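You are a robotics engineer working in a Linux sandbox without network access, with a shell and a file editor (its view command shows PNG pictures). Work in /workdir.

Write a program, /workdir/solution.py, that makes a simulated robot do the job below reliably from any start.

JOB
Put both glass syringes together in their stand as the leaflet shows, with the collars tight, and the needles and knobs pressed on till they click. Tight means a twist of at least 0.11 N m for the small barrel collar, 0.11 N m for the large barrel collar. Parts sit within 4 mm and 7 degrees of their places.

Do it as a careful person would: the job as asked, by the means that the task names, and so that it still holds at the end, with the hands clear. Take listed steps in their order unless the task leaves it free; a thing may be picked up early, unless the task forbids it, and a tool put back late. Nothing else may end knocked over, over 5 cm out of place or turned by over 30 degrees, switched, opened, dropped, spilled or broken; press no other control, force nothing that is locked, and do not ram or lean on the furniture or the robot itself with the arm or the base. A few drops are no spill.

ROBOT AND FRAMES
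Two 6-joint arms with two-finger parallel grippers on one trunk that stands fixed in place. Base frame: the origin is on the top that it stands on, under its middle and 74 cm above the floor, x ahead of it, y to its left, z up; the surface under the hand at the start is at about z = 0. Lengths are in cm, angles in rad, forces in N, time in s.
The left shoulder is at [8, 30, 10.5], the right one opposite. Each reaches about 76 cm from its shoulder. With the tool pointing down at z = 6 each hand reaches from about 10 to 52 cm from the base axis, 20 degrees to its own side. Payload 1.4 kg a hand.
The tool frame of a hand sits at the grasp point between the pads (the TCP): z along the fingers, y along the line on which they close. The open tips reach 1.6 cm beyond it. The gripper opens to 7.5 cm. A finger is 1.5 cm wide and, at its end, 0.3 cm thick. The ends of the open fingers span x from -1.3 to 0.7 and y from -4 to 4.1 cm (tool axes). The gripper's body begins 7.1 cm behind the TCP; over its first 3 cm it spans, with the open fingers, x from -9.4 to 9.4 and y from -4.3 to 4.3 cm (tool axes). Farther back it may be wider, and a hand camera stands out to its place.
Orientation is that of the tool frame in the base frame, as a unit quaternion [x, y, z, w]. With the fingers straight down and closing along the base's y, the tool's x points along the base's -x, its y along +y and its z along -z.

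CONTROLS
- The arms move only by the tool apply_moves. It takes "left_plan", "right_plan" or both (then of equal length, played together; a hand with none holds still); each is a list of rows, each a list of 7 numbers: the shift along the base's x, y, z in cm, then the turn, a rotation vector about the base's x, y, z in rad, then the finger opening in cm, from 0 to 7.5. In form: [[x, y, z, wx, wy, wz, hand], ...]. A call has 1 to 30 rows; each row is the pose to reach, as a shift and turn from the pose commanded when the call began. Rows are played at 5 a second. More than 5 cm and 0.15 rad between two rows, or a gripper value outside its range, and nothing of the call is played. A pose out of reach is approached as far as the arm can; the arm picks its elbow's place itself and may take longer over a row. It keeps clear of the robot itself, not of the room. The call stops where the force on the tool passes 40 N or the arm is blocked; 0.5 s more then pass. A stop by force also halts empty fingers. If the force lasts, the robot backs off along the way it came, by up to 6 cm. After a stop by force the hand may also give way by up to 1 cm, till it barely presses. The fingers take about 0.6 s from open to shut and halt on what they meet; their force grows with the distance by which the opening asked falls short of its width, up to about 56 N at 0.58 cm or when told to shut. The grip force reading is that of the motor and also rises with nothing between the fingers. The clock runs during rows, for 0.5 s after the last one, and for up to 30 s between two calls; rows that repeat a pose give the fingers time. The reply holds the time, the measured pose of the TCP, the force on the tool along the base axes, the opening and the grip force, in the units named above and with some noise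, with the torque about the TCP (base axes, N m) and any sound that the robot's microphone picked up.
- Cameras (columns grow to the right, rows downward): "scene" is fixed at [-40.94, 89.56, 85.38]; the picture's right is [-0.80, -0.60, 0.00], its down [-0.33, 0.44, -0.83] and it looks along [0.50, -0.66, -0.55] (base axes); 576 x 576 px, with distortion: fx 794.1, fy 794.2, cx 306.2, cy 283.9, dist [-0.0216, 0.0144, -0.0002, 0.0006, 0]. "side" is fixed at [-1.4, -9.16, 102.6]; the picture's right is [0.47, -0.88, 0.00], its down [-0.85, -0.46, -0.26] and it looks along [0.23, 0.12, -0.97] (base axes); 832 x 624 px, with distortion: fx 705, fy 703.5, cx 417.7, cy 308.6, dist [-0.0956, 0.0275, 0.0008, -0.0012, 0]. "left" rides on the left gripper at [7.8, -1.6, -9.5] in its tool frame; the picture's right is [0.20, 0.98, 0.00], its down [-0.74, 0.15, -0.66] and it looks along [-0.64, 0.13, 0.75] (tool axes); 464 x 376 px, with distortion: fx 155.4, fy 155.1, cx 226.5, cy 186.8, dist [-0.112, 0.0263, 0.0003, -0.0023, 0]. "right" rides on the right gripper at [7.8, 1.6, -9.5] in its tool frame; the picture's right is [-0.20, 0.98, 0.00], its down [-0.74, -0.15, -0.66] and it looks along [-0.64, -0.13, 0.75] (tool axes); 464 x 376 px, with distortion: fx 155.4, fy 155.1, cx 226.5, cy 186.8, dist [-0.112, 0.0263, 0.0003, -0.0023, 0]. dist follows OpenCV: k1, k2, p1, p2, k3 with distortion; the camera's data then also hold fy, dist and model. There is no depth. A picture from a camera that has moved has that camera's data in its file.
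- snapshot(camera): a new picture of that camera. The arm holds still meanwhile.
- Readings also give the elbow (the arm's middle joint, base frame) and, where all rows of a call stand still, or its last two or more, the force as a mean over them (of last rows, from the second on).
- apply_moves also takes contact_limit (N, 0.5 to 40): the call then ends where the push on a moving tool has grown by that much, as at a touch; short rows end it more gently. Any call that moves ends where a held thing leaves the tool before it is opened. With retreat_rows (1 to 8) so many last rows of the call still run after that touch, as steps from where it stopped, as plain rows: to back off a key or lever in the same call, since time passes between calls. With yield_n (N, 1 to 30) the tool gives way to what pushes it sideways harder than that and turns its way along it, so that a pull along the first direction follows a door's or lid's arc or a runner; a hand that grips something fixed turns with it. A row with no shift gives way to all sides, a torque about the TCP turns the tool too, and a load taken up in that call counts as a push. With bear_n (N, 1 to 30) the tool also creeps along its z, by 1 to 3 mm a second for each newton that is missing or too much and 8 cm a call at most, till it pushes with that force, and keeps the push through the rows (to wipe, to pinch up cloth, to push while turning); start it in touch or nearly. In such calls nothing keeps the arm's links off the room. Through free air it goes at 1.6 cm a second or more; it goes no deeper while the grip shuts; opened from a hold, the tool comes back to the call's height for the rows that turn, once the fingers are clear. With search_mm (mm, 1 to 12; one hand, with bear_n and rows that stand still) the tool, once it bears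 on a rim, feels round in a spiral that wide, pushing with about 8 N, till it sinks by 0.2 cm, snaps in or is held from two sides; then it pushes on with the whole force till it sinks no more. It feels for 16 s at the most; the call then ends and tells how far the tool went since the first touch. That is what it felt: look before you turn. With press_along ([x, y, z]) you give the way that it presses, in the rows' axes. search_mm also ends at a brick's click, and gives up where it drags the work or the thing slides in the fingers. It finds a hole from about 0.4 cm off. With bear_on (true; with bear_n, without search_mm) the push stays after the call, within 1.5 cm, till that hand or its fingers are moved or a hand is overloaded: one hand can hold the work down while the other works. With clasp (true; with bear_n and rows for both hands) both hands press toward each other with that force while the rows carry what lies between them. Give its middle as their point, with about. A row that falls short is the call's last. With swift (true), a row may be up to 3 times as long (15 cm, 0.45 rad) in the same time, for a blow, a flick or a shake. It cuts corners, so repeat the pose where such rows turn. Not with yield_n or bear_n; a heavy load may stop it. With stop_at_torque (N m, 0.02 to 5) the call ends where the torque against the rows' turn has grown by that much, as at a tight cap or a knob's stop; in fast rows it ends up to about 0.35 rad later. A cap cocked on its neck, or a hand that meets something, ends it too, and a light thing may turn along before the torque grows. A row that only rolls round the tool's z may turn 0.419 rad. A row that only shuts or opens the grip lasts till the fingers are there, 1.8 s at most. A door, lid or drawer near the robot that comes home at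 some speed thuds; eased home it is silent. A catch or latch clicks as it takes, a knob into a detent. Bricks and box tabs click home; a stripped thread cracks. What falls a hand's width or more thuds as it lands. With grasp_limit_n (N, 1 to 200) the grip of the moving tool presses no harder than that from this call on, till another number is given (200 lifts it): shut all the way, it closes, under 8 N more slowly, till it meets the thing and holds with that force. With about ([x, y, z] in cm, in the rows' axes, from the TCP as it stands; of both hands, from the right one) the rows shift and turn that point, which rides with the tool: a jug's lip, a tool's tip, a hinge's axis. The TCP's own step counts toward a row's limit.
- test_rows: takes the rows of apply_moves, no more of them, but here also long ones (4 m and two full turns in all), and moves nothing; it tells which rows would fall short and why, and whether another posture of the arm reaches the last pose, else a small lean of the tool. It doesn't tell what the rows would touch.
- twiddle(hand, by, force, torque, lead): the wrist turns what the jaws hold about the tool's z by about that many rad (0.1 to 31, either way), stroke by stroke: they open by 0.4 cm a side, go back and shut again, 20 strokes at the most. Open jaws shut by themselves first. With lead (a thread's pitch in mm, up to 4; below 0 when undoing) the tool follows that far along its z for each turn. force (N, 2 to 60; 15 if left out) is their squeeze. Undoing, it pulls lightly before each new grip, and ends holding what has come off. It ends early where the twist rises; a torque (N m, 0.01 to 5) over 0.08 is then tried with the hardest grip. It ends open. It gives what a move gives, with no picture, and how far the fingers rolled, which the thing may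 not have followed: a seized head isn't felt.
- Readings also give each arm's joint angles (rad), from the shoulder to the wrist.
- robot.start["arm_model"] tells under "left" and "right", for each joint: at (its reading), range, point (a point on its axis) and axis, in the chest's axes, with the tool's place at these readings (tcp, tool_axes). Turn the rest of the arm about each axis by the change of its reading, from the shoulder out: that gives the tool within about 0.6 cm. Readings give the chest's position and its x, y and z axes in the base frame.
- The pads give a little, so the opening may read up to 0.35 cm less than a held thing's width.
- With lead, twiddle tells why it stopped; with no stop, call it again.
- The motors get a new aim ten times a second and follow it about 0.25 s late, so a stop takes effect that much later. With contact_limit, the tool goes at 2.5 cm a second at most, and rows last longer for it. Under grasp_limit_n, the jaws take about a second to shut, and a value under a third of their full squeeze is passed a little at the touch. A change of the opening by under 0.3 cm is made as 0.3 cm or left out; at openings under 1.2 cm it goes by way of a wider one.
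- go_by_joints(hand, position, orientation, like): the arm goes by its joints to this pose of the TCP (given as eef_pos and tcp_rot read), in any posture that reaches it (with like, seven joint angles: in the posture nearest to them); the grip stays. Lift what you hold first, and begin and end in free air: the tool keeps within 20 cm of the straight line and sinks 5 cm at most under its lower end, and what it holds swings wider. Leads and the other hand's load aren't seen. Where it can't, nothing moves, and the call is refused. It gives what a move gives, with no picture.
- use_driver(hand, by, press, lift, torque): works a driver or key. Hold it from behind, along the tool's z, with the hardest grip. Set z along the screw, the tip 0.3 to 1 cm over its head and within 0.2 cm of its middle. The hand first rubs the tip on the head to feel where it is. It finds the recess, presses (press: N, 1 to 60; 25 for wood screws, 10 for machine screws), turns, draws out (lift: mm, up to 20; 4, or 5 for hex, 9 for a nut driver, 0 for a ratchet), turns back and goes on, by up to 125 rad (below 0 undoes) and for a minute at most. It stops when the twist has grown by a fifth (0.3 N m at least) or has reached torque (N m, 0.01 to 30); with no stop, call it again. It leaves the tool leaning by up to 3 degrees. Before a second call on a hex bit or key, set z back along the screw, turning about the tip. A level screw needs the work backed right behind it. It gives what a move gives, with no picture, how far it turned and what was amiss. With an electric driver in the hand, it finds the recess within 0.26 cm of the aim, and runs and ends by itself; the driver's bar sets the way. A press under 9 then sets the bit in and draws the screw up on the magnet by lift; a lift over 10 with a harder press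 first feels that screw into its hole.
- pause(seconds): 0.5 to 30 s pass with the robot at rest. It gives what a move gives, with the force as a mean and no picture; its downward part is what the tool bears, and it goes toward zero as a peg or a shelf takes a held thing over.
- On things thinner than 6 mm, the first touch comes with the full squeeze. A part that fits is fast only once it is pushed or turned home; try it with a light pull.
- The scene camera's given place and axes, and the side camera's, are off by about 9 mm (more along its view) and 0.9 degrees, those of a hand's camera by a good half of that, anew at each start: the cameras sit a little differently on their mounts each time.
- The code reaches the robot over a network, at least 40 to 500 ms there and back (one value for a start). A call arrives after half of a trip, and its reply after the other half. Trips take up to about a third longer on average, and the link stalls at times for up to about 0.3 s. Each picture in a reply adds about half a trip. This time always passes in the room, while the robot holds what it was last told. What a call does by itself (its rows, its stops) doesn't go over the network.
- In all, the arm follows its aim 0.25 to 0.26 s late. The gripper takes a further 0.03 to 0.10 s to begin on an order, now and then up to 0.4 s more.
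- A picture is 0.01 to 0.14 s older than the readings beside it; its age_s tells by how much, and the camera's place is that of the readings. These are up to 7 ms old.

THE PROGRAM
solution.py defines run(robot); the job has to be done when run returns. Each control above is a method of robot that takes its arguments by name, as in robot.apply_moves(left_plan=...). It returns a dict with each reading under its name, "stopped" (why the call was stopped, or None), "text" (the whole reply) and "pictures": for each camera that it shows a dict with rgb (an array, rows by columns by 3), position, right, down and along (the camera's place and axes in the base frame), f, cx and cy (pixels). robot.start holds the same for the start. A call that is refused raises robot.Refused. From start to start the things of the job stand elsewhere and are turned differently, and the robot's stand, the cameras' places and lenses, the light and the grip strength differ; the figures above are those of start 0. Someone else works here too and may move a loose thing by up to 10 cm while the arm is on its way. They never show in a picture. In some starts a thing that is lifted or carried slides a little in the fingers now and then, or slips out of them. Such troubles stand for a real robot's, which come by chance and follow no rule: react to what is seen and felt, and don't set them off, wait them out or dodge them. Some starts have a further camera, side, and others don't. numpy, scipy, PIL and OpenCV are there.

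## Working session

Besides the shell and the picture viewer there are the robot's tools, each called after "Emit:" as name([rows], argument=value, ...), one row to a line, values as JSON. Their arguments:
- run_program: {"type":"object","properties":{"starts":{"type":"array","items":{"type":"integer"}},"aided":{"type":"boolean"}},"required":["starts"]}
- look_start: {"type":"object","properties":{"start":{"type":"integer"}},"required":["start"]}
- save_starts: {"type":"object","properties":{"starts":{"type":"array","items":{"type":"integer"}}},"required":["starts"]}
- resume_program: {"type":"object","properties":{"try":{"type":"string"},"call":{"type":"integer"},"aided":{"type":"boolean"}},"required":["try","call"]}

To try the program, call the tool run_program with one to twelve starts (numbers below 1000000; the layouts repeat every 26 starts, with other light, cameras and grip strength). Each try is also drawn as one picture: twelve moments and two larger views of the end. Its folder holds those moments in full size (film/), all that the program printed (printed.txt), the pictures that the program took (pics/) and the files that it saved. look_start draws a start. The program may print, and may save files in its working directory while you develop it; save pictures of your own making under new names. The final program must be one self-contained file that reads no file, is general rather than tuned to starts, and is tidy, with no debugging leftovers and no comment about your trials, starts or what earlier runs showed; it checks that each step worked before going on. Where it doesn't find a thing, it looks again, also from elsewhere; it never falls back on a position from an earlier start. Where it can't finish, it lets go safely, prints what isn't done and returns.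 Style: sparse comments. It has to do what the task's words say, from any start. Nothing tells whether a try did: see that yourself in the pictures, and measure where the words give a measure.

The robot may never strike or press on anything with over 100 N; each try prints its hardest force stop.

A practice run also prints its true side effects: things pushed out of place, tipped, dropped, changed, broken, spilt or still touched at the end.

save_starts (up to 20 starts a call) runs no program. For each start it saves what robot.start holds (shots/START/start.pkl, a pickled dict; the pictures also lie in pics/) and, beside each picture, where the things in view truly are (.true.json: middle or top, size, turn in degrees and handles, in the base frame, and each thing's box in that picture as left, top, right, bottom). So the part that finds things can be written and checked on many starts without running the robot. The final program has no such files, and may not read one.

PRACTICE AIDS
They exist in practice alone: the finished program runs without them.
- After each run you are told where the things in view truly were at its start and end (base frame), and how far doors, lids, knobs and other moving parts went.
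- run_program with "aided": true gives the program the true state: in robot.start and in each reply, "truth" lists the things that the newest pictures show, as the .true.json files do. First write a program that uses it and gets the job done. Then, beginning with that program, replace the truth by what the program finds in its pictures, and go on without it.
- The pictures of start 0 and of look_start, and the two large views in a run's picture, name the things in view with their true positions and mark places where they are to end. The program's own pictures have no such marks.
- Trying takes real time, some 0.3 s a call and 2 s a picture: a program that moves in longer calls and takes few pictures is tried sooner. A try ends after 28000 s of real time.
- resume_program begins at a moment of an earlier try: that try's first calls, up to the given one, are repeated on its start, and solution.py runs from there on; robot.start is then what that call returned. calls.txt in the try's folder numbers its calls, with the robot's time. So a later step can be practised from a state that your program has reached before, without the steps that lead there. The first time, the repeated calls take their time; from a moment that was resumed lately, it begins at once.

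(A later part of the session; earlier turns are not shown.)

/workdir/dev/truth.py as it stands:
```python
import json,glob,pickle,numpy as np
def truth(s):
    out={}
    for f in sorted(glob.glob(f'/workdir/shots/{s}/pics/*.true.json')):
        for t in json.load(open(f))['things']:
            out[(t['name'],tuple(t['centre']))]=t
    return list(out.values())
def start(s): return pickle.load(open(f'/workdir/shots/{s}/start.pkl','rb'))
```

```bash
cd /workdir && cat src/e_view.py src/e_wfit.py src/e_xmap.py
```

```text
# ---------------------------------------------------------------- pictures

FINGER_HULL = np.array([(.9, 0, 1.6), (-.6, 0, 1.6), (.9, .35, 1.6), (-5, 0, -3.7), (1, 2.4, -4.6), (-9.4, 0, -5.5),
                        (1, 2.4, -7), (1, 0, -7)])
PALM_HULL = np.array(list(itertools.product((-9, 1), (-4.6, 4.6), (-6.3, -8.8))))
WRIST_HULL = np.array(list(itertools.product((-4.4, -1.4), (-3, 3), (-8, -15))))
TABLE_CELLS = np.array(list(itertools.product(np.arange(2, 60, 2.5), np.arange(-60, 56, 2.5), [0])))
TRUNK = np.array([(6, y, z, 4) for y in (-30, 30) for z in (3, 7, 11)] + [(0, 0, 3, 5)]
                 + [(-.42 * h, 0, 8 + h, 3) for h in np.arange(0, 40, 1.5)])


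class View:
    """A hand camera's picture with the arm's state when it was taken."""

    def __init__(self, picture, arm, other):
        self.arm, self.motors, self.play, self.width = arm, arm.motors_of(picture), arm.play, arm.width
        self.other = other, other.motors, other.width
        self.rgb = np.ascontiguousarray(picture['rgb'][..., :3])
        self.size = vec(*self.rgb.shape[1::-1])
        self.focal = vec(picture['f'], picture.get('fy', picture['f']))
        self.centre = vec(picture['cx'], picture['cy'])
        self.bend = vec(*picture.get('dist', np.zeros(5)))
        self.smooth = cv2.GaussianBlur(self.rgb.astype(np.float32), (0, 0), .6)
        self.place()
        self.mask_robot()

    def place(self):
        self.links = self.arm.to_links(self.motors, self.play)
        self.eye, self.axes = self.arm.lens(self.links)

    def jacobian(self, point):
        return self.arm.jacobian(point, self.links, self.play, lens=True)

    def pixels(self, X):
        z = np.maximum(X[..., 2], 1e-3)
        x, y = X[..., 0] / z, X[..., 1] / z
        r = np.minimum(x * x + y * y, 9)
        k1, k2, p1, p2, k3 = self.bend
        g = 1 + r * (k1 + r * (k2 + r * k3))
        return np.stack([x * g + 2 * p1 * x * y + p2 * (r + 2 * x * x),
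                         y * g + p1 * (r + 2 * y * y) + 2 * p2 * x * y], -1) * self.focal + self.centre

    def project(self, P):
        return self.pixels((P - self.eye) @ self.axes)

    def bearings(self, uv):
        """Unit rays in the camera's own axes."""
        X = np.c_[(uv - self.centre) / self.focal, np.ones(len(uv))]
        for _ in range(25):
            X[:, :2] += .7 * (uv - self.pixels(X)) / self.focal
        return unit(X)

    def mask_robot(self):
        """Draws how far each pixel is free of the robot."""
        other, motors, width = self.other
        S = np.vstack([other.spheres(other.to_links(motors, 0), width, NO_LOAD), self.arm.spheres(self.links)[-13:], TRUNK])
        ray, far = unit(S[:, :3] - self.eye), norm(S[:, :3] - self.eye)
        u = unit(np.cross(ray, self.axes[:, 0]))
        a = np.linspace(0, 2 * math.pi, 12)[:, None, None]
        wide = np.tan(np.arcsin(np.minimum((S[:, 3] + .4) / far, .9)))[:, None]
        rims = self.pixels((ray + wide * (np.cos(a) * u + np.sin(a) * np.cross(ray, u))) @ self.axes)
        self.depth = np.full(self.rgb.shape[:2], 1e3, np.float32)
        for i in np.argsort(-far):
            if ray[i] @ self.axes[:, 2] > .25:
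                cv2.fillConvexPoly(self.depth, cv2.convexHull(rims[:, i].clip(-900, 1400).astype(np.int32)), far[i] - S[i, 3])
        p, R = self.arm.pose(self.links)
        cover = np.zeros(self.rgb.shape[:2], np.uint8)
        finger = FINGER_HULL + [0, self.width / 2, 0]
        for corners in (finger, finger * [1, -1, 1], PALM_HULL, WRIST_HULL):
            cv2.fillConvexPoly(cover, cv2.convexHull(self.project(corners @ R.T + p).round().astype(np.int32)), 1)
        self.depth[cv2.dilate(cover, np.ones((7, 7))) > 0] = 0

    def sees(self, P, border=4):
        """Whether the points lie in the free part of the picture, and their pixels."""
        X = (P - self.eye) @ self.axes
        uv, far = self.pixels(X), norm(X)
        inside = (X[..., 2] > .42 * far) & np.all((uv > border) & (uv < self.size - 1 - border), -1)
        return inside & (self.at(self.depth, uv) > far), uv

    def at(self, image, uv):
        i = np.clip(uv + .5, 0, self.size - 1).astype(int)
        return image[i[..., 1], i[..., 0]]

    def peaks(self, uv, normals, reach, rising=False, keep=4):
        """Offsets and strengths of the clearest edges across each point; rising ones lead from dark to bright."""
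        offsets = np.arange(-reach - 1, reach + 1.01, .5)
        line = uv[:, None] + offsets[:, None] * normals[:, None]
        maps = [(line + k * normals[:, None, ::-1] * [-1, 1]).astype(np.float32) for k in (-1, 0, 1)]
        S = sum(cv2.remap(self.smooth, m, None, cv2.INTER_CUBIC, borderMode=cv2.BORDER_REPLICATE) for m in maps) / 3
        G = S[:, 2:] - S[:, :-2]
        G = np.where(S[:, :-2].max(2) < 130, G.max(2) - 6, 0) if rising else np.sqrt((G * G).mean(2) + 2 * G.var(2))
        a, b, c = G[:, :-2], G[:, 1:-1], G[:, 2:]
        places = offsets[2:-2] + .25 * (a - c) / np.minimum(a - 2 * b + c, -1e-6)
        strength = np.where((b > a) & (b >= c) & (b > 3), np.minimum(b / 25, 1), 0)
        best = np.argsort(-strength * b, 1)[:, :keep]
        return np.take_along_axis(places, best, 1), np.take_along_axis(strength, best, 1)

    def edges(self, P, T, origin):
        """Pixels and normals of edge points, and how far a shift or turn about origin moves them across."""
        uv = self.project(P)
        normals = unit(self.project(P + .02 * T) - uv)[:, ::-1] * [-1, 1]
        g = ((self.project(P[:, None] + 1e-3 * np.eye(3)) - uv[:, None]) * normals[:, None]).sum(-1) * 1e3
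        return uv, normals, np.c_[g, np.cross(P - origin, g)]

    def features(self):
        grey = cv2.cvtColor(self.rgb, cv2.COLOR_RGB2GRAY)
        grey = np.clip(grey * (200.0 / max(np.percentile(grey, 90), 1)), 0, 255).astype(np.uint8)
        free = cv2.erode((self.depth > 500).astype(np.uint8), np.ones((15, 15)))
        points, looks = cv2.SIFT_create(contrastThreshold=.02).detectAndCompute(grey, free)
        if len(points) < 2:
            return np.zeros((2, 3)), np.zeros((2, 128))
        return self.bearings(np.array([p.pt for p in points])), np.sqrt(looks / looks.sum(1, keepdims=True))

    def colours(self):
        """Per pixel: how surely it is not the blue table, how dark it is beside the table, and one."""
        rgb = self.smooth + 8
        tint, light = np.log(rgb[..., 2] / rgb[..., 0]), np.log(rgb[..., 0] + rgb[..., 1])
        seen, uv = self.sees(TABLE_CELLS)
        samples = self.at(tint, uv[seen])
        blue = np.median(samples[samples > .35]) if (samples > .35).sum() > 10 else .7
        table = np.clip((tint - .42 * blue) / (.2 * blue), 0, 1) * (rgb[..., 1] > rgb[..., 0] * 1.08) * (self.depth > 500)
        table = table.astype(np.float32)
        usual = (light * table).sum() / (table.sum() + 1)
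        near = (cv2.GaussianBlur(light * table, (0, 0), 20) + .01 * usual) / (cv2.GaussianBlur(table, (0, 0), 20) + .01)
        return np.dstack([1 - table, np.clip(-2 * (light - near) - .3, 0, 1), np.ones_like(table)])


# ---------------------------------------------------------------- fitting the belief to pictures

FINGER_EDGES = np.array([(-.582, 0, 1.306, -4.273, .02, -3.697), (.756, 1.941, -4.339, .77, .76, -1.552),
                         (.87, .482, -.596, .801, .191, 1.202)]).reshape(-1, 2, 3)
NEAR_FINGER_EDGES = np.array([(.715, 2.282, -6.792, .782, 2.206, -5.197), (.684, -2.41, -6.433, .668, -3.201, -6.445),
                              (.45, .119, 1.592, .048, .091, 1.59)]).reshape(-1, 2, 3)
WRIST_EDGES = np.array([(-3.192, 2.596, -10.066, -3.017, 2.528, -8.862), (-3.98, -2.784, -8.782, -3.861, -2.792, -9.934),
                        (.005, -.439, -7.112, -.092, -2.767, -7.073)]).reshape(-1, 2, 3)


def hand_edges(hand, width):
    """Points and tangents of the hand's silhouette in its own camera, in tool axes."""
    out = [0, width / 2, 0]
    near = np.vstack([(FINGER_EDGES + out)[[width > 3, True, True]], (NEAR_FINGER_EDGES + out)[[True, width > 3, width > 3]],
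                      WRIST_EDGES[[True, True, width > 6]]])
    far = (FINGER_EDGES + out)[[width > 6, width > 3, width > 6], ::-1] * [1, -1, 1]
    ends = (np.vstack([near, far]) * [1, SIDE[hand], 1])[:, ::SIDE[hand]]
    P = [np.linspace(a, b, max(3, int(3 * norm(b - a)))) for a, b in ends]
    return np.vstack(P), np.repeat(unit(ends[:, 1] - ends[:, 0]), [len(p) for p in P], 0)


def assign(places, strength, expected, spread):
    """Where each edge is taken to be, and how surely."""
    w = strength * np.exp(-.5 * ((places - expected[:, None]) / np.reshape(spread, (-1, 1))) ** 2)
    return (w * places).sum(1) / (w.sum(1) + 1e-9), w.sum(1) / (w.sum(1) + .15)


def fit_edges(belief, K, noise, sample, rising=False):
    """Updates the belief by edges. K gives the shifts and turns of bodies against the camera, noise what it
    leaves out; sample(reach) gives the edges' Jacobian in those terms and the candidates across them."""
    x0, C = belief.x.copy(), K @ belief.P @ K.T + np.diag(noise ** 2)
    z, g = np.zeros(len(K)), np.zeros(len(K))
    for share in (1, .5, .2):
        J, search = sample()
        if not len(J):
            return
        doubt = np.minimum(np.sqrt(((J @ C) * J).sum(1)), 6)
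        places, strength = search(math.ceil(3 + 2 * share * doubt.max()))
        places = places + (J @ (K @ (belief.x - x0)))[:, None]
        for k in (1, .85, .7, .55, .45, .35):
            spread = .6 + share * k * doubt
            y, w = assign(places, strength, J @ z, spread)
            w = w / (2 * spread ** 2)
            H = J.T @ (J * w[:, None])
            M = np.linalg.inv(np.eye(len(K)) + H @ C)
            g = M @ (J.T @ (w * y))
            z = C @ g
        belief.x = x0 + belief.P @ K.T @ g
    gain = belief.P @ K.T
    belief.P = belief.P - gain @ M @ H @ gain.T
    belief.P = (belief.P + belief.P.T) / 2


def fit_hand(view):
    """Finds how the camera sits on the hand."""
    arm = view.arm
    P, T = hand_edges(arm.hand, view.width)
    tcp = arm.pose(view.links)[0]

    def sample():
        view.place()
        p, R = arm.pose(view.links)
        uv, normals, J = view.edges(P @ R.T + p, T @ R.T, p)
        return J, lambda reach: view.peaks(uv, normals, reach, rising=True)

    fit_edges(arm.belief, arm.jacobian(tcp, view.links, view.play) - view.jacobian(tcp), np.repeat([.02, .001], 3), sample)


def match_views(views, belief):
    """Finds the arms' errors from features that several pictures share."""
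    features, pairs = [view.features() for view in views], []
    for i, j in itertools.combinations(range(len(views)), 2):
        alike = features[i][1] @ features[j][1].T
        mate, top = alike.argmax(1), np.sort(alike, 1)[:, -2:]
        sure = (alike.argmax(0)[mate] == np.arange(len(mate))) & (1 - top[:, 1] < .6 * (1 - top[:, 0]))
        pairs += [(i, j, *features[i][0][k], *features[j][0][mate[k]]) for k in np.flatnonzero(sure)]
    if len(pairs) < 20:
        return
    pairs = np.array(pairs)
    i, j = pairs[:, :2].astype(int).T
    crowd = np.bincount(i * len(views) + j)[i * len(views) + j]
    x0, P0 = belief.save()
    for spread in vec(5, 4, 3, 2, 1.5, 1, .7, .5, .4, .3, .3) * DEG:
        for view in views:
            view.place()
        eyes, axes = np.array([v.eye for v in views]), np.array([v.axes for v in views])
        K = np.array([v.jacobian(v.eye) for v in views])
        a, b = (axes[i] @ pairs[:, 2:5, None])[..., 0], (axes[j] @ pairs[:, 5:, None])[..., 0]
        base, n = eyes[j] - eyes[i], np.cross(a, b)
        scale = np.hypot(norm(np.cross(base, a)), norm(np.cross(base, b))) / math.sqrt(2) + 1e-6
        miss = (base * n).sum(1) / scale
        J = (np.einsum('na,nab->nb', np.c_[-n, np.cross(a, np.cross(b, base))], K[i])
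             + np.einsum('na,nab->nb', np.c_[n, np.cross(b, np.cross(base, a))], K[j])) / scale[:, None]
        w = 1 / (1 + (miss / spread) ** 2 / 2) ** 2 / spread ** 2 / (3 + crowd / 15)
        belief.P = np.linalg.solve(np.eye(len(x0)) + P0 @ J.T @ (J * w[:, None]), P0)
        belief.x = x0 + belief.P @ J.T @ (w * (J @ (belief.x - x0) - miss))
    for view in views:
        view.place()


# ---------------------------------------------------------------- finding things on the table

CELL = .25
GRID = np.dstack(np.meshgrid(np.arange(-4, 82, CELL), np.arange(-86, 64, CELL), indexing='ij'))
HOLDS = {'barrel block': ('barrel', .4, 1), 'plunger block': ('plunger', .6, 1), 'needle block': ('needle', .6, .6)}


def grid_at(z):
    return np.dstack([GRID, np.full(GRID.shape[:2], z)]).astype(np.float32)


def table_map(views, heights, known=()):
    """What the views agree to show at these heights, known things aside: not the table, something dark, and how well."""
    total = np.zeros(GRID.shape[:2] + (3,), np.float32)
    for view in views:
        view.place()
        colours = view.colours.copy()
        for thing in known:
            p, R = thing.frame()
            for solid in thing.opaque:
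                X = (outline([solid], (view.eye - p) @ R, .5)[0] @ R.T + p - view.eye) @ view.axes
                X = X[X[:, 2] > .35 * norm(X)]
                if len(X):
                    cv2.fillConvexPoly(colours, cv2.convexHull(view.pixels(X).round().astype(np.int32)), (0, 0, 0))
        layers = []
        for z in heights:
            seen, uv = view.sees(grid_at(z))
            layers.append(seen[..., None] * cv2.remap(colours, uv.astype(np.float32), None, cv2.INTER_LINEAR))
        far = norm(grid_at(0) - view.eye)
        total += (np.minimum(1, (30 / far) ** 2) * np.clip(4 * view.eye[2] / far - .9, 0, 1))[..., None] * np.min(layers, 0)
    return total[..., 0] / (total[..., 2] + .005), total[..., 1] / (total[..., 2] + .005), total[..., 2]


def find_table(scene, views):
    """The walls stand at the table's right and far edges."""
    solid, _, weight = table_map(views, [0])
    free = cv2.morphologyEx(((solid < .4) & (weight > .03)).astype(np.uint8), cv2.MORPH_OPEN, np.ones((7, 7)))
    _, labels, stats, _ = cv2.connectedComponentsWithStats(free)
    if len(stats) < 2:
        raise Trouble('the table is not seen')
    x, y = GRID[labels == 1 + stats[1:, cv2.CC_STAT_AREA].argmax()].T
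    scene.wall, scene.left, scene.back = np.percentile(y, 1), np.percentile(y, 99.8), np.percentile(x, 99)


def footprint_scores(within, around, hx, hy, r, yaws, rim):
    """The mean of one map within a footprint less that of the other round it: best score and yaw for each cell."""
    n = int((math.hypot(hx, hy) + r + rim) / CELL) + 2
    P = np.dstack(np.meshgrid(*[np.arange(-n, n + 1) * CELL] * 2, [0], indexing='ij'))
    best, turn = np.full(within.shape, -9.0), np.zeros(within.shape)
    for yaw in yaws:
        gap = solid_gaps(P, np.array([[0, 0, -99, 99, hx, hy, r, yaw]]))[..., 0]
        inside, outside = (gap < -.1) * np.where(gap > -rim, 1, .4), (gap > .2) & (gap < rim)
        score = (cv2.filter2D(within.astype(np.float32), -1, inside / inside.sum())
                 - cv2.filter2D(around.astype(np.float32), -1, outside / outside.sum()))
        best, turn = np.maximum(best, score), np.where(score > best, yaw, turn)
    return best, turn


def candidates(scene, thing, views, count):
    """Likely places of a thing that stands on the table: score, foot and yaw."""
    _, _, _, top, hx, hy, r, _ = thing.opaque[0]
    others = [t for t in scene.known() if isinstance(t.root, Thing) and t.root is not thing]
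    heights = [0] if thing.kind == 'leaflet' else [top - .3] if r else [.2, top]
    solid, dark, weight = table_map(views, heights, [t for t in others if t.kind != 'leaflet'])
    black = thing.kind == 'knob' or thing.name == 'needle block'
    evidence = np.minimum(1, (solid + dark) * .62) ** 2 * np.minimum(1, .3 + 3 * dark) if black else np.maximum(solid - .6 * dark, 0) ** 3
    feet = np.vstack([ROBOT_FEET] + [t.upright()[:1] for t in others if t.parent is None])
    taken = solid_gaps(grid_at(.9), feet).min(-1) < .2
    taken |= (GRID[..., 1] < scene.wall) | (GRID[..., 1] > scene.left) | (GRID[..., 0] > scene.back)
    unknown = taken | (weight < .02)
    yaws = np.arange(-135, -44, 2) if thing.kind == 'leaflet' else np.arange(0, 180, 180 if r else 3)
    score, turn = footprint_scores(np.where(taken, 0, np.where(unknown, .3, evidence)), np.where(unknown, .3, evidence),
                                   hx, hy, r, yaws * DEG, 2.5 if thing.kind == 'leaflet' else 1.3)
    places = []
    for _ in range(count):
        i = np.unravel_index(score.argmax(), score.shape)
        places.append((score[i], np.r_[GRID[i], 0], turn[i]))
        score[norm(GRID - GRID[i]) < (2.2 if r else 6)] = -9
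    return places


def fill(scene, block):
    """Believes a block's parts to stand in it."""
    kind, z, share = HOLDS[block.name]
    for size in SIZES:
        scene[size + ' ' + kind].seat(block, z, SLOT[size] * share, spread_of(.04, .02, 1), 2)


def fit_stored(scene, views, things):
    """Fits things to earlier views; returns the mean support."""
    support = [np.zeros(1)]
    for view in views:
        scene.belief.fade(view.arm.jitter, 0, JITTER)
        scene.fit(view, things)
        support += scene.support(view, things)
        scene.belief.fade(view.arm.jitter, 0, JITTER)
    return np.concatenate(support).mean()


def find(scene, thing, views):
    """Tries the likely places of a thing against the views' edges and keeps the best, if it is good."""
    belief, trials = scene.belief, []
    first, last_yaw = thing.name in HOLDS and not thing.ever_found, thing.yaw
    places = candidates(scene, thing, views, 4)
    saved = belief.save()
    for score, foot, yaw in places:
        if score < max(.18, places[0][0] - .35):
            continue
        yaw += math.pi * (abs(wrap(yaw - last_yaw)) > math.pi / 2)
        belief.restore(saved)
        thing.put(None, foot, rot(2, yaw), spread_of(.6, 0, 0, 2.5 * (thing.opaque[0, 6] == 0)))
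        shown = [len(scene.edges(view, [thing])[0][0]) for view in views]
        best = [views[i] for i in np.argsort(shown)[::-1][:5] if shown[i] > 6]
        support = fit_stored(scene, best, [thing])
        trials.append((support + .3 * score, support, belief.save(), thing.turn))
        note('   try', thing.name, thing.point(0), score, support, len(best))
    belief.restore(saved)
    thing.found = bool(trials) and max(t[1] for t in trials) > .5
    if thing.found:
        _, _, state, thing.turn = max(trials, key=lambda t: t[0])
        belief.restore(state)
        thing.ever_found = True
        if first:
            fill(scene, thing)
    return thing.found


def turn_round(scene, thing):
    """Swaps the ends of a block or the stand."""
    thing.turn = thing.turn @ rot(2, math.pi)


def ends_evidence(scene, thing, view):
    """How much better the view fits the small and large ends as believed than swapped."""
    family, saved, scores = scene.family(thing), scene.belief.save(), []
    for _ in range(2):
        scene.belief.fade(view.arm.jitter, 0, JITTER)
        thing.loosen(spread_of(.2, 0, 0, 1))
        scene.fit(view, family)
        scores.append((np.concatenate(scene.support(view, family)) - .5).sum())
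        scene.belief.restore(saved)
        turn_round(scene, thing)
    return scores[0] - scores[1]
```

```bash
cd /workdir && cat src/f_rig.py src/g_eyes.py dev/hook.py dev/lib.py
```

```text
# ---------------------------------------------------------------- moving and looking

class Dropped(Trouble):
    """The held part left the fingers."""


def row_between(a, b):
    return np.r_[b[0] - a[0], log_rot(b[1] @ a[1].T)]


class Rig:
    def __init__(self, robot):
        self.robot, self.belief = robot, Belief()
        self.arms = {hand: Arm(hand, self.belief, robot.start) for hand in SIDE}
        self.scene = Scene(self.belief, min(self.arms['right'].pose()[0][1] - 9, -42))
        self.sounds = []
        self.random = np.random.default_rng(0)

    def play(self, arm, rows, **options):
        """Plays rows of shift and turn; returns why they were stopped, if they were."""
        before = forward(arm.hand, arm.motors)
        plan = [[*map(float, row), float(arm.opening)] for row in rows]
        try:
            reply = self.robot.apply_moves(**{arm.hand + '_plan': plan}, **options)
        except self.robot.Refused as refusal:
            raise Trouble('a move was refused: %s' % refusal)
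        for each in self.arms.values():
            each.read(reply)
        if reply.get('heard'):
            self.sounds.append(str(reply['heard']))
        stopped = reply.get('stopped') or ('out of reach' if 'out of reach' in reply['text'] else None)
        arm.push = np.zeros(6) if stopped else arm.push + rows[-1] - row_between(before, forward(arm.hand, arm.motors))
        if stopped and 'left the tool' in stopped:
            raise Dropped('the part left the fingers')
        return stopped

    def grip(self, arm, opening, force=200):
        arm.opening = opening
        self.play(arm, np.zeros((1, 6)), grasp_limit_n=force)

    def follow(self, arm, links, pace, **options):
        """Goes through link angles from where the arm is, by at most pace cm a row."""
        motors = arm.to_motors(links)
        motors[-1] = arm.to_motors(links[-1], arm.play_at(motors[-1, 0]))
        motors = np.vstack([arm.motors, motors])
        p, R = forward(arm.hand, motors)
        turn = np.maximum(norm(log_rot(R[1:] @ np.swapaxes(R[:-1], 1, 2))), .8 * abs(np.diff(motors, axis=0)).max(1))
        s = np.r_[0, np.cumsum(np.maximum(norm(np.diff(p, axis=0)) / pace, turn / min(.125, .06 * pace)) + 1e-6)]
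        n = math.ceil(s[-1]) + (s[-1] > 2)
        steps = np.minimum(1, .5 * np.minimum(np.arange(n) + 1, n - np.arange(n)))
        marks = np.cumsum(steps) / steps.sum() * s[-1]
        p, R = forward(arm.hand, np.array([np.interp(marks, s, angle) for angle in motors.T]).T)
        poses = list(zip(p, R)) + [(p[-1], R[-1])]
        origin = forward(arm.hand, arm.motors)
        for i in range(0, len(poses), 30):
            chunk = poses[i:i + 30]
            stopped = self.play(arm, [row_between(origin, pose) for pose in chunk], **options)
            if stopped:
                return stopped
            origin = chunk[-1]
        return None

    def line(self, arm, p, R=None, pace=1.5, within=None):
        """Straight move through free air, repeated until the TCP is within so many cm."""
        R = arm.pose()[1] if R is None else R
        for _ in range(7 if within else 1):
            p0, R0 = arm.pose()
            t = np.linspace(0, 1, 2 + int(norm(p - p0) + 20 * norm(log_rot(R @ R0.T))))[1:, None]
            links = arm.reach(p0 + t * (p - p0), Rotation.from_rotvec(t * log_rot(R @ R0.T)).as_matrix() @ R0)
            if arm.leeway(links).min() < -.03:
                raise Trouble('a straight move is out of reach')
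            stopped = self.follow(arm, links, pace)
            if stopped:
                raise Trouble(stopped)
            if within and norm(arm.pose()[0] - p) < within:
                break
        if norm(arm.pose()[0] - p) > 1.2:
            raise Trouble('the %s hand fell short' % arm.hand)

    def nudge(self, arm, p, R, more=np.zeros(6)):
        """One short move by what the TCP lacks of the pose, and more."""
        row = row_between(forward(arm.hand, arm.motors), arm.aimed(p, R)) + more
        n = math.ceil(max(norm(row[:3]) / .8, norm(row[3:]) / .05, .1))
        stopped = self.play(arm, np.linspace(0, 1, n + 1)[1:, None] * row)
        if stopped:
            raise Trouble(stopped)

    def space(self, arm, soft=(), without=(), alone=False):
        other = None if alone else self.arms[OTHER[arm.hand]].spheres()
        return Space(arm, self.scene.solids(without), other, soft)

    def vias(self, arm, ends, n):
        p, R = arm.pose(np.array(ends))
        near = [arm.reach(p + rise * UP - back * R[..., 2] * [1, 1, 0], R) for rise in (0, 3, 7, 12) for back in (0, 6, 14)][1:]
        u = self.random.uniform
        turn, r = -SIDE[arm.hand] * u(-.6, 1.7, n), u(18, 46, n)
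        high = pivot(arm.hand) + np.c_[r * np.cos(turn), r * np.sin(turn), u(8, 28, n)]
        return np.vstack(near + [arm.reach(high, aim(turn + u(-.7, .7, n), u(.3, 1.3, n)))])

    def travel(self, arm, goal, room=2.5, may_ask=True):
        """Planned move to the link angles goal; the other hand makes way if it has to."""
        other = self.arms[OTHER[arm.hand]]
        if arm.leeway(goal) < 0:
            raise Trouble('a pose is out of the %s hand\'s reach' % arm.hand)
        if may_ask:
            self.make_way(arm, goal[None])
        for n, share in ((90, 1), (260, .6)):
            way = self.space(arm).route(arm.links, goal, self.vias(arm, (arm.links, goal), n), room * share)
            if way:
                break
            if may_ask and not other.held:
                self.park(other)
        else:
            arm.shunned.append(goal)
            raise Trouble('no clear way for the %s hand' % arm.hand)
        links = np.vstack([np.linspace(a, b, 3 + int(abs(b - a).max() / .03))[1:] for a, b in zip(way, way[1:])])
        stopped = self.follow(arm, links, 2.6 if arm.held else 3.6)
        if stopped or norm(arm.pose()[0] - arm.pose(goal)[0]) > 2:
            arm.shunned.append(goal)
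            raise Trouble('the %s hand was held up: %s' % (arm.hand, stopped))

    def make_way(self, arm, links):
        other = self.arms[OTHER[arm.hand]]
        if not other.held and mutual_gap(arm.spheres(links), other.spheres()).min() < 3:
            self.park(other)

    def park(self, arm):
        """Raises the hand over its own side of the table."""
        turn, r, z = np.array(list(itertools.product(SIDE[arm.hand] * vec(.6, .3, 0, -.2), (24, 29), (25, 29)))).T
        links = arm.reach(pivot(arm.hand) * [1, 1, 0] + np.c_[r * np.cos(turn), r * np.sin(turn), z], aim(turn, 45 * DEG))
        best = links[np.argmax(np.minimum(self.space(arm).gap(links), 4) + SIDE[arm.hand] * turn - .01 * r)]
        if abs(best - arm.links).max() > .1:
            self.travel(arm, best, may_ask=False)

    def unfold(self):
        """Leans both arms back from where they start, clear of whatever stands on the table."""
        for arm in self.arms.values():
            self.follow(arm, arm.links - np.linspace(.1, 1, 10)[:, None] * vec(0, .45, 0, 0, 0, 0), 3)
            self.park(arm)


# ---------------------------------------------------------------- looking

ON_TABLE = ('stand', 'plunger block', 'barrel block', 'needle block', 'large collar', 'small collar', 'small knob', 'large knob')


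class Eyes(Rig):
    def __init__(self, robot):
        super().__init__(robot)
        self.first = {hand: View(robot.start['pictures'][hand], arm, self.arms[OTHER[hand]]) for hand, arm in self.arms.items()}

    def snapshot(self, arm):
        return View(self.robot.snapshot(camera=arm.hand)['pictures'][arm.hand], arm, self.arms[OTHER[arm.hand]])

    def lookout(self, arm, wanted, earlier):
        """Link angles whose picture adds most to what the earlier views show of the table."""
        u, n = self.random.uniform, 1500
        turn, r = -SIDE[arm.hand] * u(-.9, 1.6, n), u(20, 46, n)
        links = arm.reach(pivot(arm.hand) * [1, 1, 0] + np.c_[r * np.cos(turn), r * np.sin(turn), u(15, 24, n)],
                          aim(turn + u(-1.3, 1.3, n), u(8, 30, n) * DEG))
        links = links[arm.leeway(links) > .06][:400]
        links = links[self.space(arm).gap(links) > 3]
        if not len(links):
            raise Trouble('no free place to look from')

        def worth(view):
            return view.sees(TABLE_CELLS, 12)[0] * np.minimum(1, (33 / norm(TABLE_CELLS - view.eye)) ** 2)

        shown = [(worth(view), unit(TABLE_CELLS - view.eye)) for view in earlier]
        wanted = wanted * np.exp(-sum(w for w, _ in shown))
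        probe, gains = copy.copy(self.first[arm.hand]), []
        probe.depth = np.where(probe.depth > 0, 1e3, 0)
        for q in links:
            probe.eye, probe.axes = arm.lens(q)
            new, rays = worth(probe), unit(TABLE_CELLS - probe.eye)
            for w, old in shown:
                new *= 1 - .8 * w * np.exp(-(norm(rays - old) / .4) ** 2)
            gains.append(wanted @ (1 - np.exp(-new)) * math.exp(-.15 * arm.dislike(q)))
        return links[np.argmax(gains)]

    def sweep(self, arm, views, openings, wanted=np.ones(len(TABLE_CELLS))):
        for opening in openings:
            try:
                self.grip(arm, opening, 10)
                self.travel(arm, self.lookout(arm, wanted, views))
                views.append(self.snapshot(arm))
            except Trouble as trouble:
                note('skipped a view:', trouble)

    def survey(self):
        """Looks over the table with both hands, learns the arms' errors and finds every thing."""
        scene, views = self.scene, []
        self.unfold()
        level = list(self.first.values())
        for arm in self.arms.values():
            level.append(self.snapshot(arm))
            self.sweep(arm, views, (7.5, 4, 7.5, 2, 0, 7.5))
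            self.park(arm)
        views += level
        for view in views:
            fit_hand(view)
        match_views(views, self.belief)
        for view in views:
            view.mask_robot()
        find_table(scene, views)
        _, foot, yaw = candidates(scene, scene['leaflet'], views, 1)[0]
        scene['leaflet'].put(None, foot, rot(2, yaw), np.zeros(6))
        for name in ON_TABLE:
            find(scene, scene[name], views)
        self.find_missing()
        for name in ('barrel block', 'plunger block', 'stand'):
            self.tell_ends(scene[name], views)

    def find_missing(self):
        """Looks for whatever is not where it was believed: first near there, then all over the table."""
        for turn in range(4):
            missing = [self.scene[name] for name in ON_TABLE if not self.scene[name].found]
            if not missing:
                return
            note('looking for', [t.name for t in missing])
            views, wanted = [], np.ones(len(TABLE_CELLS))
            if turn < 2 and missing[0].ever_found:
                wanted = np.exp(-(norm(TABLE_CELLS - missing[0].point(0)) / 13) ** 2)
            for arm in self.arms.values():
                if not arm.held:
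                    self.sweep(arm, views, (7.5,) * (2 if wanted.min() < 1 else 5), wanted)
                    self.park(arm)
            for thing in missing:
                find(self.scene, thing, views)
        raise Trouble('cannot find the ' + missing[0].name)

    def tell_ends(self, thing, views):
        """Settles which end of a block or the stand is the large one, looking closer until it is plain."""
        evidence, sides = sum(ends_evidence(self.scene, thing, view) for view in views), []
        for turn in range(7):
            note('ends of', thing.name, evidence)
            if evidence < 0:
                turn_round(self.scene, thing)
                evidence = -evidence
            if evidence > 18:
                break
            try:
                view = self.look(np.array([thing.point(thing.height, SLOT[SIZES[turn % 2]])]), across=sides, steep=True)
                sides.append(thing.point(0) - view.eye)
                evidence += ends_evidence(self.scene, thing, view)
            except Trouble as trouble:
                note('no look:', trouble)
            self.find_missing()

    def viewpoint(self, arm, points, across, steep, keep_clear):
        """Score and link angles of the best place to see the points from, across the directions given."""
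        target, u, n = points.mean(0), self.random.uniform, 2500
        heading, slope, far = u(-math.pi, math.pi, n), u(15, 50 if steep else 78, n) * DEG, u(12, 36, n)
        R = aim(heading + u(-.5, .5, n), slope - u(0, 30, n) * DEG)
        links = arm.reach(target - far[:, None] * aim(heading, slope)[..., 2] - R @ arm.lens_place, R)
        links = np.vstack([arm.links, links[arm.leeway(links) > .08]])
        p, R = arm.pose(links)
        rays = target - p - R @ arm.lens_place
        score = -.13 * norm(rays) - arm.dislike(links) * .6 - .004 * norm((links - arm.links) * JOINT_COST)
        for side in across:
            score += 3 / len(across) * np.minimum(abs(np.cross(unit(rays), unit(side * [1, 1, 0]))[:, 2]), .8)
        score[0] += .3
        space, probe = self.space(arm), copy.copy(self.first[arm.hand])
        other = self.arms[OTHER[arm.hand]].spheres(load=NO_LOAD)
        order = np.argsort(-score)
        for group in np.array_split(order, 1 + len(order) // 40):
            gap = space.gap(links[group])
            if keep_clear is not None:
                gap = np.minimum(gap, mutual_gap(arm.spheres(links[group]), keep_clear) - 1)
            for i in group[gap > 1.8]:
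                probe.eye, probe.axes = arm.lens(links[i])
                near = points + .6 * unit(probe.eye - points)
                if (self.first[arm.hand].at(probe.depth, probe.sees(points)[1]).all() and norm(probe.project(points) - probe.centre).max() < 150
                        and segment_gap(other, np.tile(probe.eye, (len(near), 1)), near).min() > .15
                        and not self.scene.hides(near, probe.eye).any()):
                    return score[i], links[i]
        return -99, None

    def look(self, points, arms=None, across=(), steep=False, keep_clear=None):
        """Brings a free hand's camera to where it shows the points, and observes."""
        options = [(*self.viewpoint(arm, points, across, steep, keep_clear), arm)
                   for arm in arms or self.arms.values() if not arm.held]
        _, links, arm = max(options, key=lambda option: option[0], default=(0, None, None))
        if links is None:
            raise Trouble('no free place to look from')
        if abs(links - arm.links).max() > .01:
            self.travel(arm, links, may_ask=False)
        return self.observe(arm)

    def observe(self, arm):
        """Takes a picture and fits all things to it. One that it shows to be gone counts as missing."""
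        view, scene = self.snapshot(arm), self.scene
        things = [t for t in scene.known() if t.kind != 'leaflet']
        for thing in things:
            if thing.parent is None:
                thing.loosen(spread_of(.04, 0, 0, .25 * (thing.opaque[0, 6] == 0)))
        saved = self.belief.save()
        scene.fit(view, things)
        view.support = dict(zip(things, scene.support(view, things)))
        astray = self.astray(view)
        if astray:
            self.belief.restore(saved)
            for thing in astray:
                thing.loosen(spread_of(.8, 0, 0, 4 * (thing.opaque[0, 6] == 0)))
            scene.fit(view, things)
            view.support = dict(zip(things, scene.support(view, things)))
            astray = self.astray(view)
        if astray:
            self.belief.restore(saved)
            scene.fit(view, [t for t in things if t.root not in astray])
            for thing in astray:
                note('astray:', thing.name)
                thing.found = False
        for each in self.arms.values():
            self.weigh(each)
        return view

    def astray(self, view):
        out = []
        for thing in view.support:
            if thing.parent is None and norm(thing.point(0) - view.eye) < 42:
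                support = view.support[thing]
                if len(support) > (60 if thing.opaque[0, 6] == 0 else 14) and support.mean() < .4:
                    out.append(thing)
        return out

    def weigh(self, arm):
        """Notes the room that the held part takes, in tool axes."""
        arm.load = NO_LOAD
        if arm.held:
            p, R = arm.pose()
            S = np.vstack([t.spheres() for t in self.scene.family(arm.held)])
            arm.load = np.c_[(S[:, :3] - p) @ R, S[:, 3]]


# ================================================================ development hooks
import sys, pickle, time, os, traceback
sys.path.insert(0, '/workdir/dev')
from base import guard
np.set_printoptions(precision=2, suppress=True, linewidth=250)
CFG = __CFG__
DEV = dict(calls=0, t=0, truth={}, log=open('log.txt', 'w', buffering=1), job=None)


def fmt(w):
    if isinstance(w, (float, np.floating)): return '%.2f' % w
    if isinstance(w, (list, tuple)): return '[' + ' '.join(map(fmt, w)) + ']'
    return str(w)


def note(*words):
    DEV['log'].write('[%d %.0fs] ' % (DEV['calls'], DEV['t']) + ' '.join(map(fmt, words)) + '\n')


_print = print
def print(*a):
    note('PRINT', *a); _print(*a)


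class Proxy:
    def __init__(s, r): s.r, s.start, s.Refused = r, r.start, r.Refused
    def __getattr__(s, name):
        def call(**k):
            rep = getattr(s.r, name)(**k)
            DEV['calls'] += 1; DEV['t'] = rep.get('t', DEV['t'])
            if rep.get('truth'): DEV['truth'] = rep['truth']
            if rep.get('stopped') or rep.get('heard'): note('   !!', rep.get('stopped'), rep.get('heard'))
            if 'would meet' in rep.get('text', '') or 'fell short' in rep.get('text', '') or 'out of reach' in rep.get('text', ''): note('   !! text', [l for l in rep['text'].split('\n') if 'reach' in l or 'short' in l])
            if DEV['calls'] > CFG.get('max_calls', 4000): raise SystemExit
            return rep
        return call


def true_of(thing):
    key = {'collar': thing.size + ' barrel collar', 'barrel': thing.size + ' syringe barrel', 'plunger': thing.size + ' syringe plunger', 'needle': 'syringe needle', 'knob': 'thumb knob'}.get(thing.kind, thing.name)
    T = [t for t in DEV['truth'] if key in t['name']]
    return min(T, key=lambda t: norm(vec(*t['centre']) - thing.point(thing.height / 2))) if T else None


def dump(job, f):
    r, job.robot = job.robot, None
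    pickle.dump((job, DEV['calls']), open(f, 'wb')); job.robot = r


_observe = Eyes.observe
def observe(self, arm):
    before = {t.name: (t.parent.hand if isinstance(t.parent, Arm) else t.parent and t.parent.name, t.turn.copy(), t.found) for t in self.scene.things.values()}
    prior = self.belief.save()
    view = _observe(self, arm)
    S = [(t, s) for t, s in view.support.items() if len(s) > 8 and norm(t.point(0) - view.eye) < 40]
    out = []
    for t, s in S:
        k = true_of(t)
        out.append('%s%s %.2f/%d' % (t.name[0], t.kind[:3], s.mean(), len(s)) + (' %s' % (t.point(t.height / 2) - k['centre']).round(1) + ('t%d' % k['tilt'] if k['tilt'] % 180 else '') if k else ''))
    note('   see', arm.hand, ' | '.join(out).replace('  ', ' ').replace('[ ', '['))
    im = cv2.resize((255 * (view.rgb[..., ::-1] / 255.) ** .8).astype(np.uint8), None, fx=3, fy=3, interpolation=cv2.INTER_CUBIC)
    for P, _ in self.scene.edges(view, list(view.support)):
        for u in view.project(P): cv2.circle(im, tuple(np.round(((u + .5) * 3 - .5) * 8).astype(int).tolist()), 8, (0, 0, 255), -1, cv2.LINE_AA, 3)
    cv2.imwrite('o%04d.jpg' % DEV['calls'], im[::-1, ::-1])
    a = {h: (x.motors, x.play, x.width) for h, x in self.arms.items()}
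    pickle.dump(dict(hand=arm.hand, arms=a, prior=prior, things=before, truth=DEV['truth'], rgb=view.rgb, motors=view.motors), open('o%04d.pkl' % DEV['calls'], 'wb'))
    return view
Eyes.observe = observe


def finished(self, name):
    self.done.append(name); note('=== DONE', name)
    dump(self, 'ck%04d.pkl' % DEV['calls'])
    if CFG.get('until') == name: raise SystemExit
Job.finished = finished


def run(robot):
    guard(CFG.get('guard', 5000)); t0 = time.time()
    if __name__ not in sys.modules:
        import types; m = types.ModuleType(__name__); m.__dict__.update(globals()); sys.modules[__name__] = m
    if CFG.get('resume'):
        class U(pickle.Unpickler):
            def find_class(s, m, n): return globals()[n] if n in globals() and not m.startswith(('numpy', 'scipy', 'builtins', 'collections', 'copyreg')) else super().find_class(m, n)
        job, DEV['calls'] = U(open(CFG['resume'], 'rb')).load(); job.robot = Proxy(robot)
    else:
        job = Job(Proxy(robot))
    try:
        exec(CFG.get('do', 'job.work()'))
    except SystemExit: pass
    except Trouble as e: print('Not finished:', e)
    except Exception: print(traceback.format_exc()[-900:])
    print('done', len(job.done), job.done[-1:], 'calls', DEV['calls'], 'real %.0f' % (time.time() - t0))
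import sys,pickle,time,glob,os;sys.path.insert(0,'/workdir/dev')
for f in sorted(glob.glob('/workdir/src/*.py')): exec(compile(open(f).read(),f,'exec'))
from mont import mont
from truth import truth
np.set_printoptions(precision=2,suppress=True,linewidth=200)
def remake(arms,v):
    a,o=arms[v['hand']],arms[OTHER[v['hand']]];a.motors,a.play,a.width=v['motors'],v['play'],v['width'];o.motors,o.play,o.width=v['other']
    return View(v['picture'],a,o)
def load_survey(run):
    start,V=pickle.load(open('/workdir/runs/%s/survey.pkl'%run,'rb'));b=Belief();arms={h:Arm(h,b,start) for h in SIDE}
    return b,arms,[remake(arms,v) for v in V],start
def show(v,P=(),sc=2,gam=.8,col=(0,0,255),im=None):
    if im is None: im=cv2.resize((255*(v.rgb[...,::-1]/255.)**gam).astype(np.uint8),None,fx=sc,fy=sc,interpolation=cv2.INTER_CUBIC)
    if len(P):
      for u in v.project(np.array(P)):
        if abs(u).max()<2000: cv2.circle(im,tuple(np.round(((u+.5)*sc-.5)*8).astype(int).tolist()),6,col,-1,cv2.LINE_AA,3)
    return im
```

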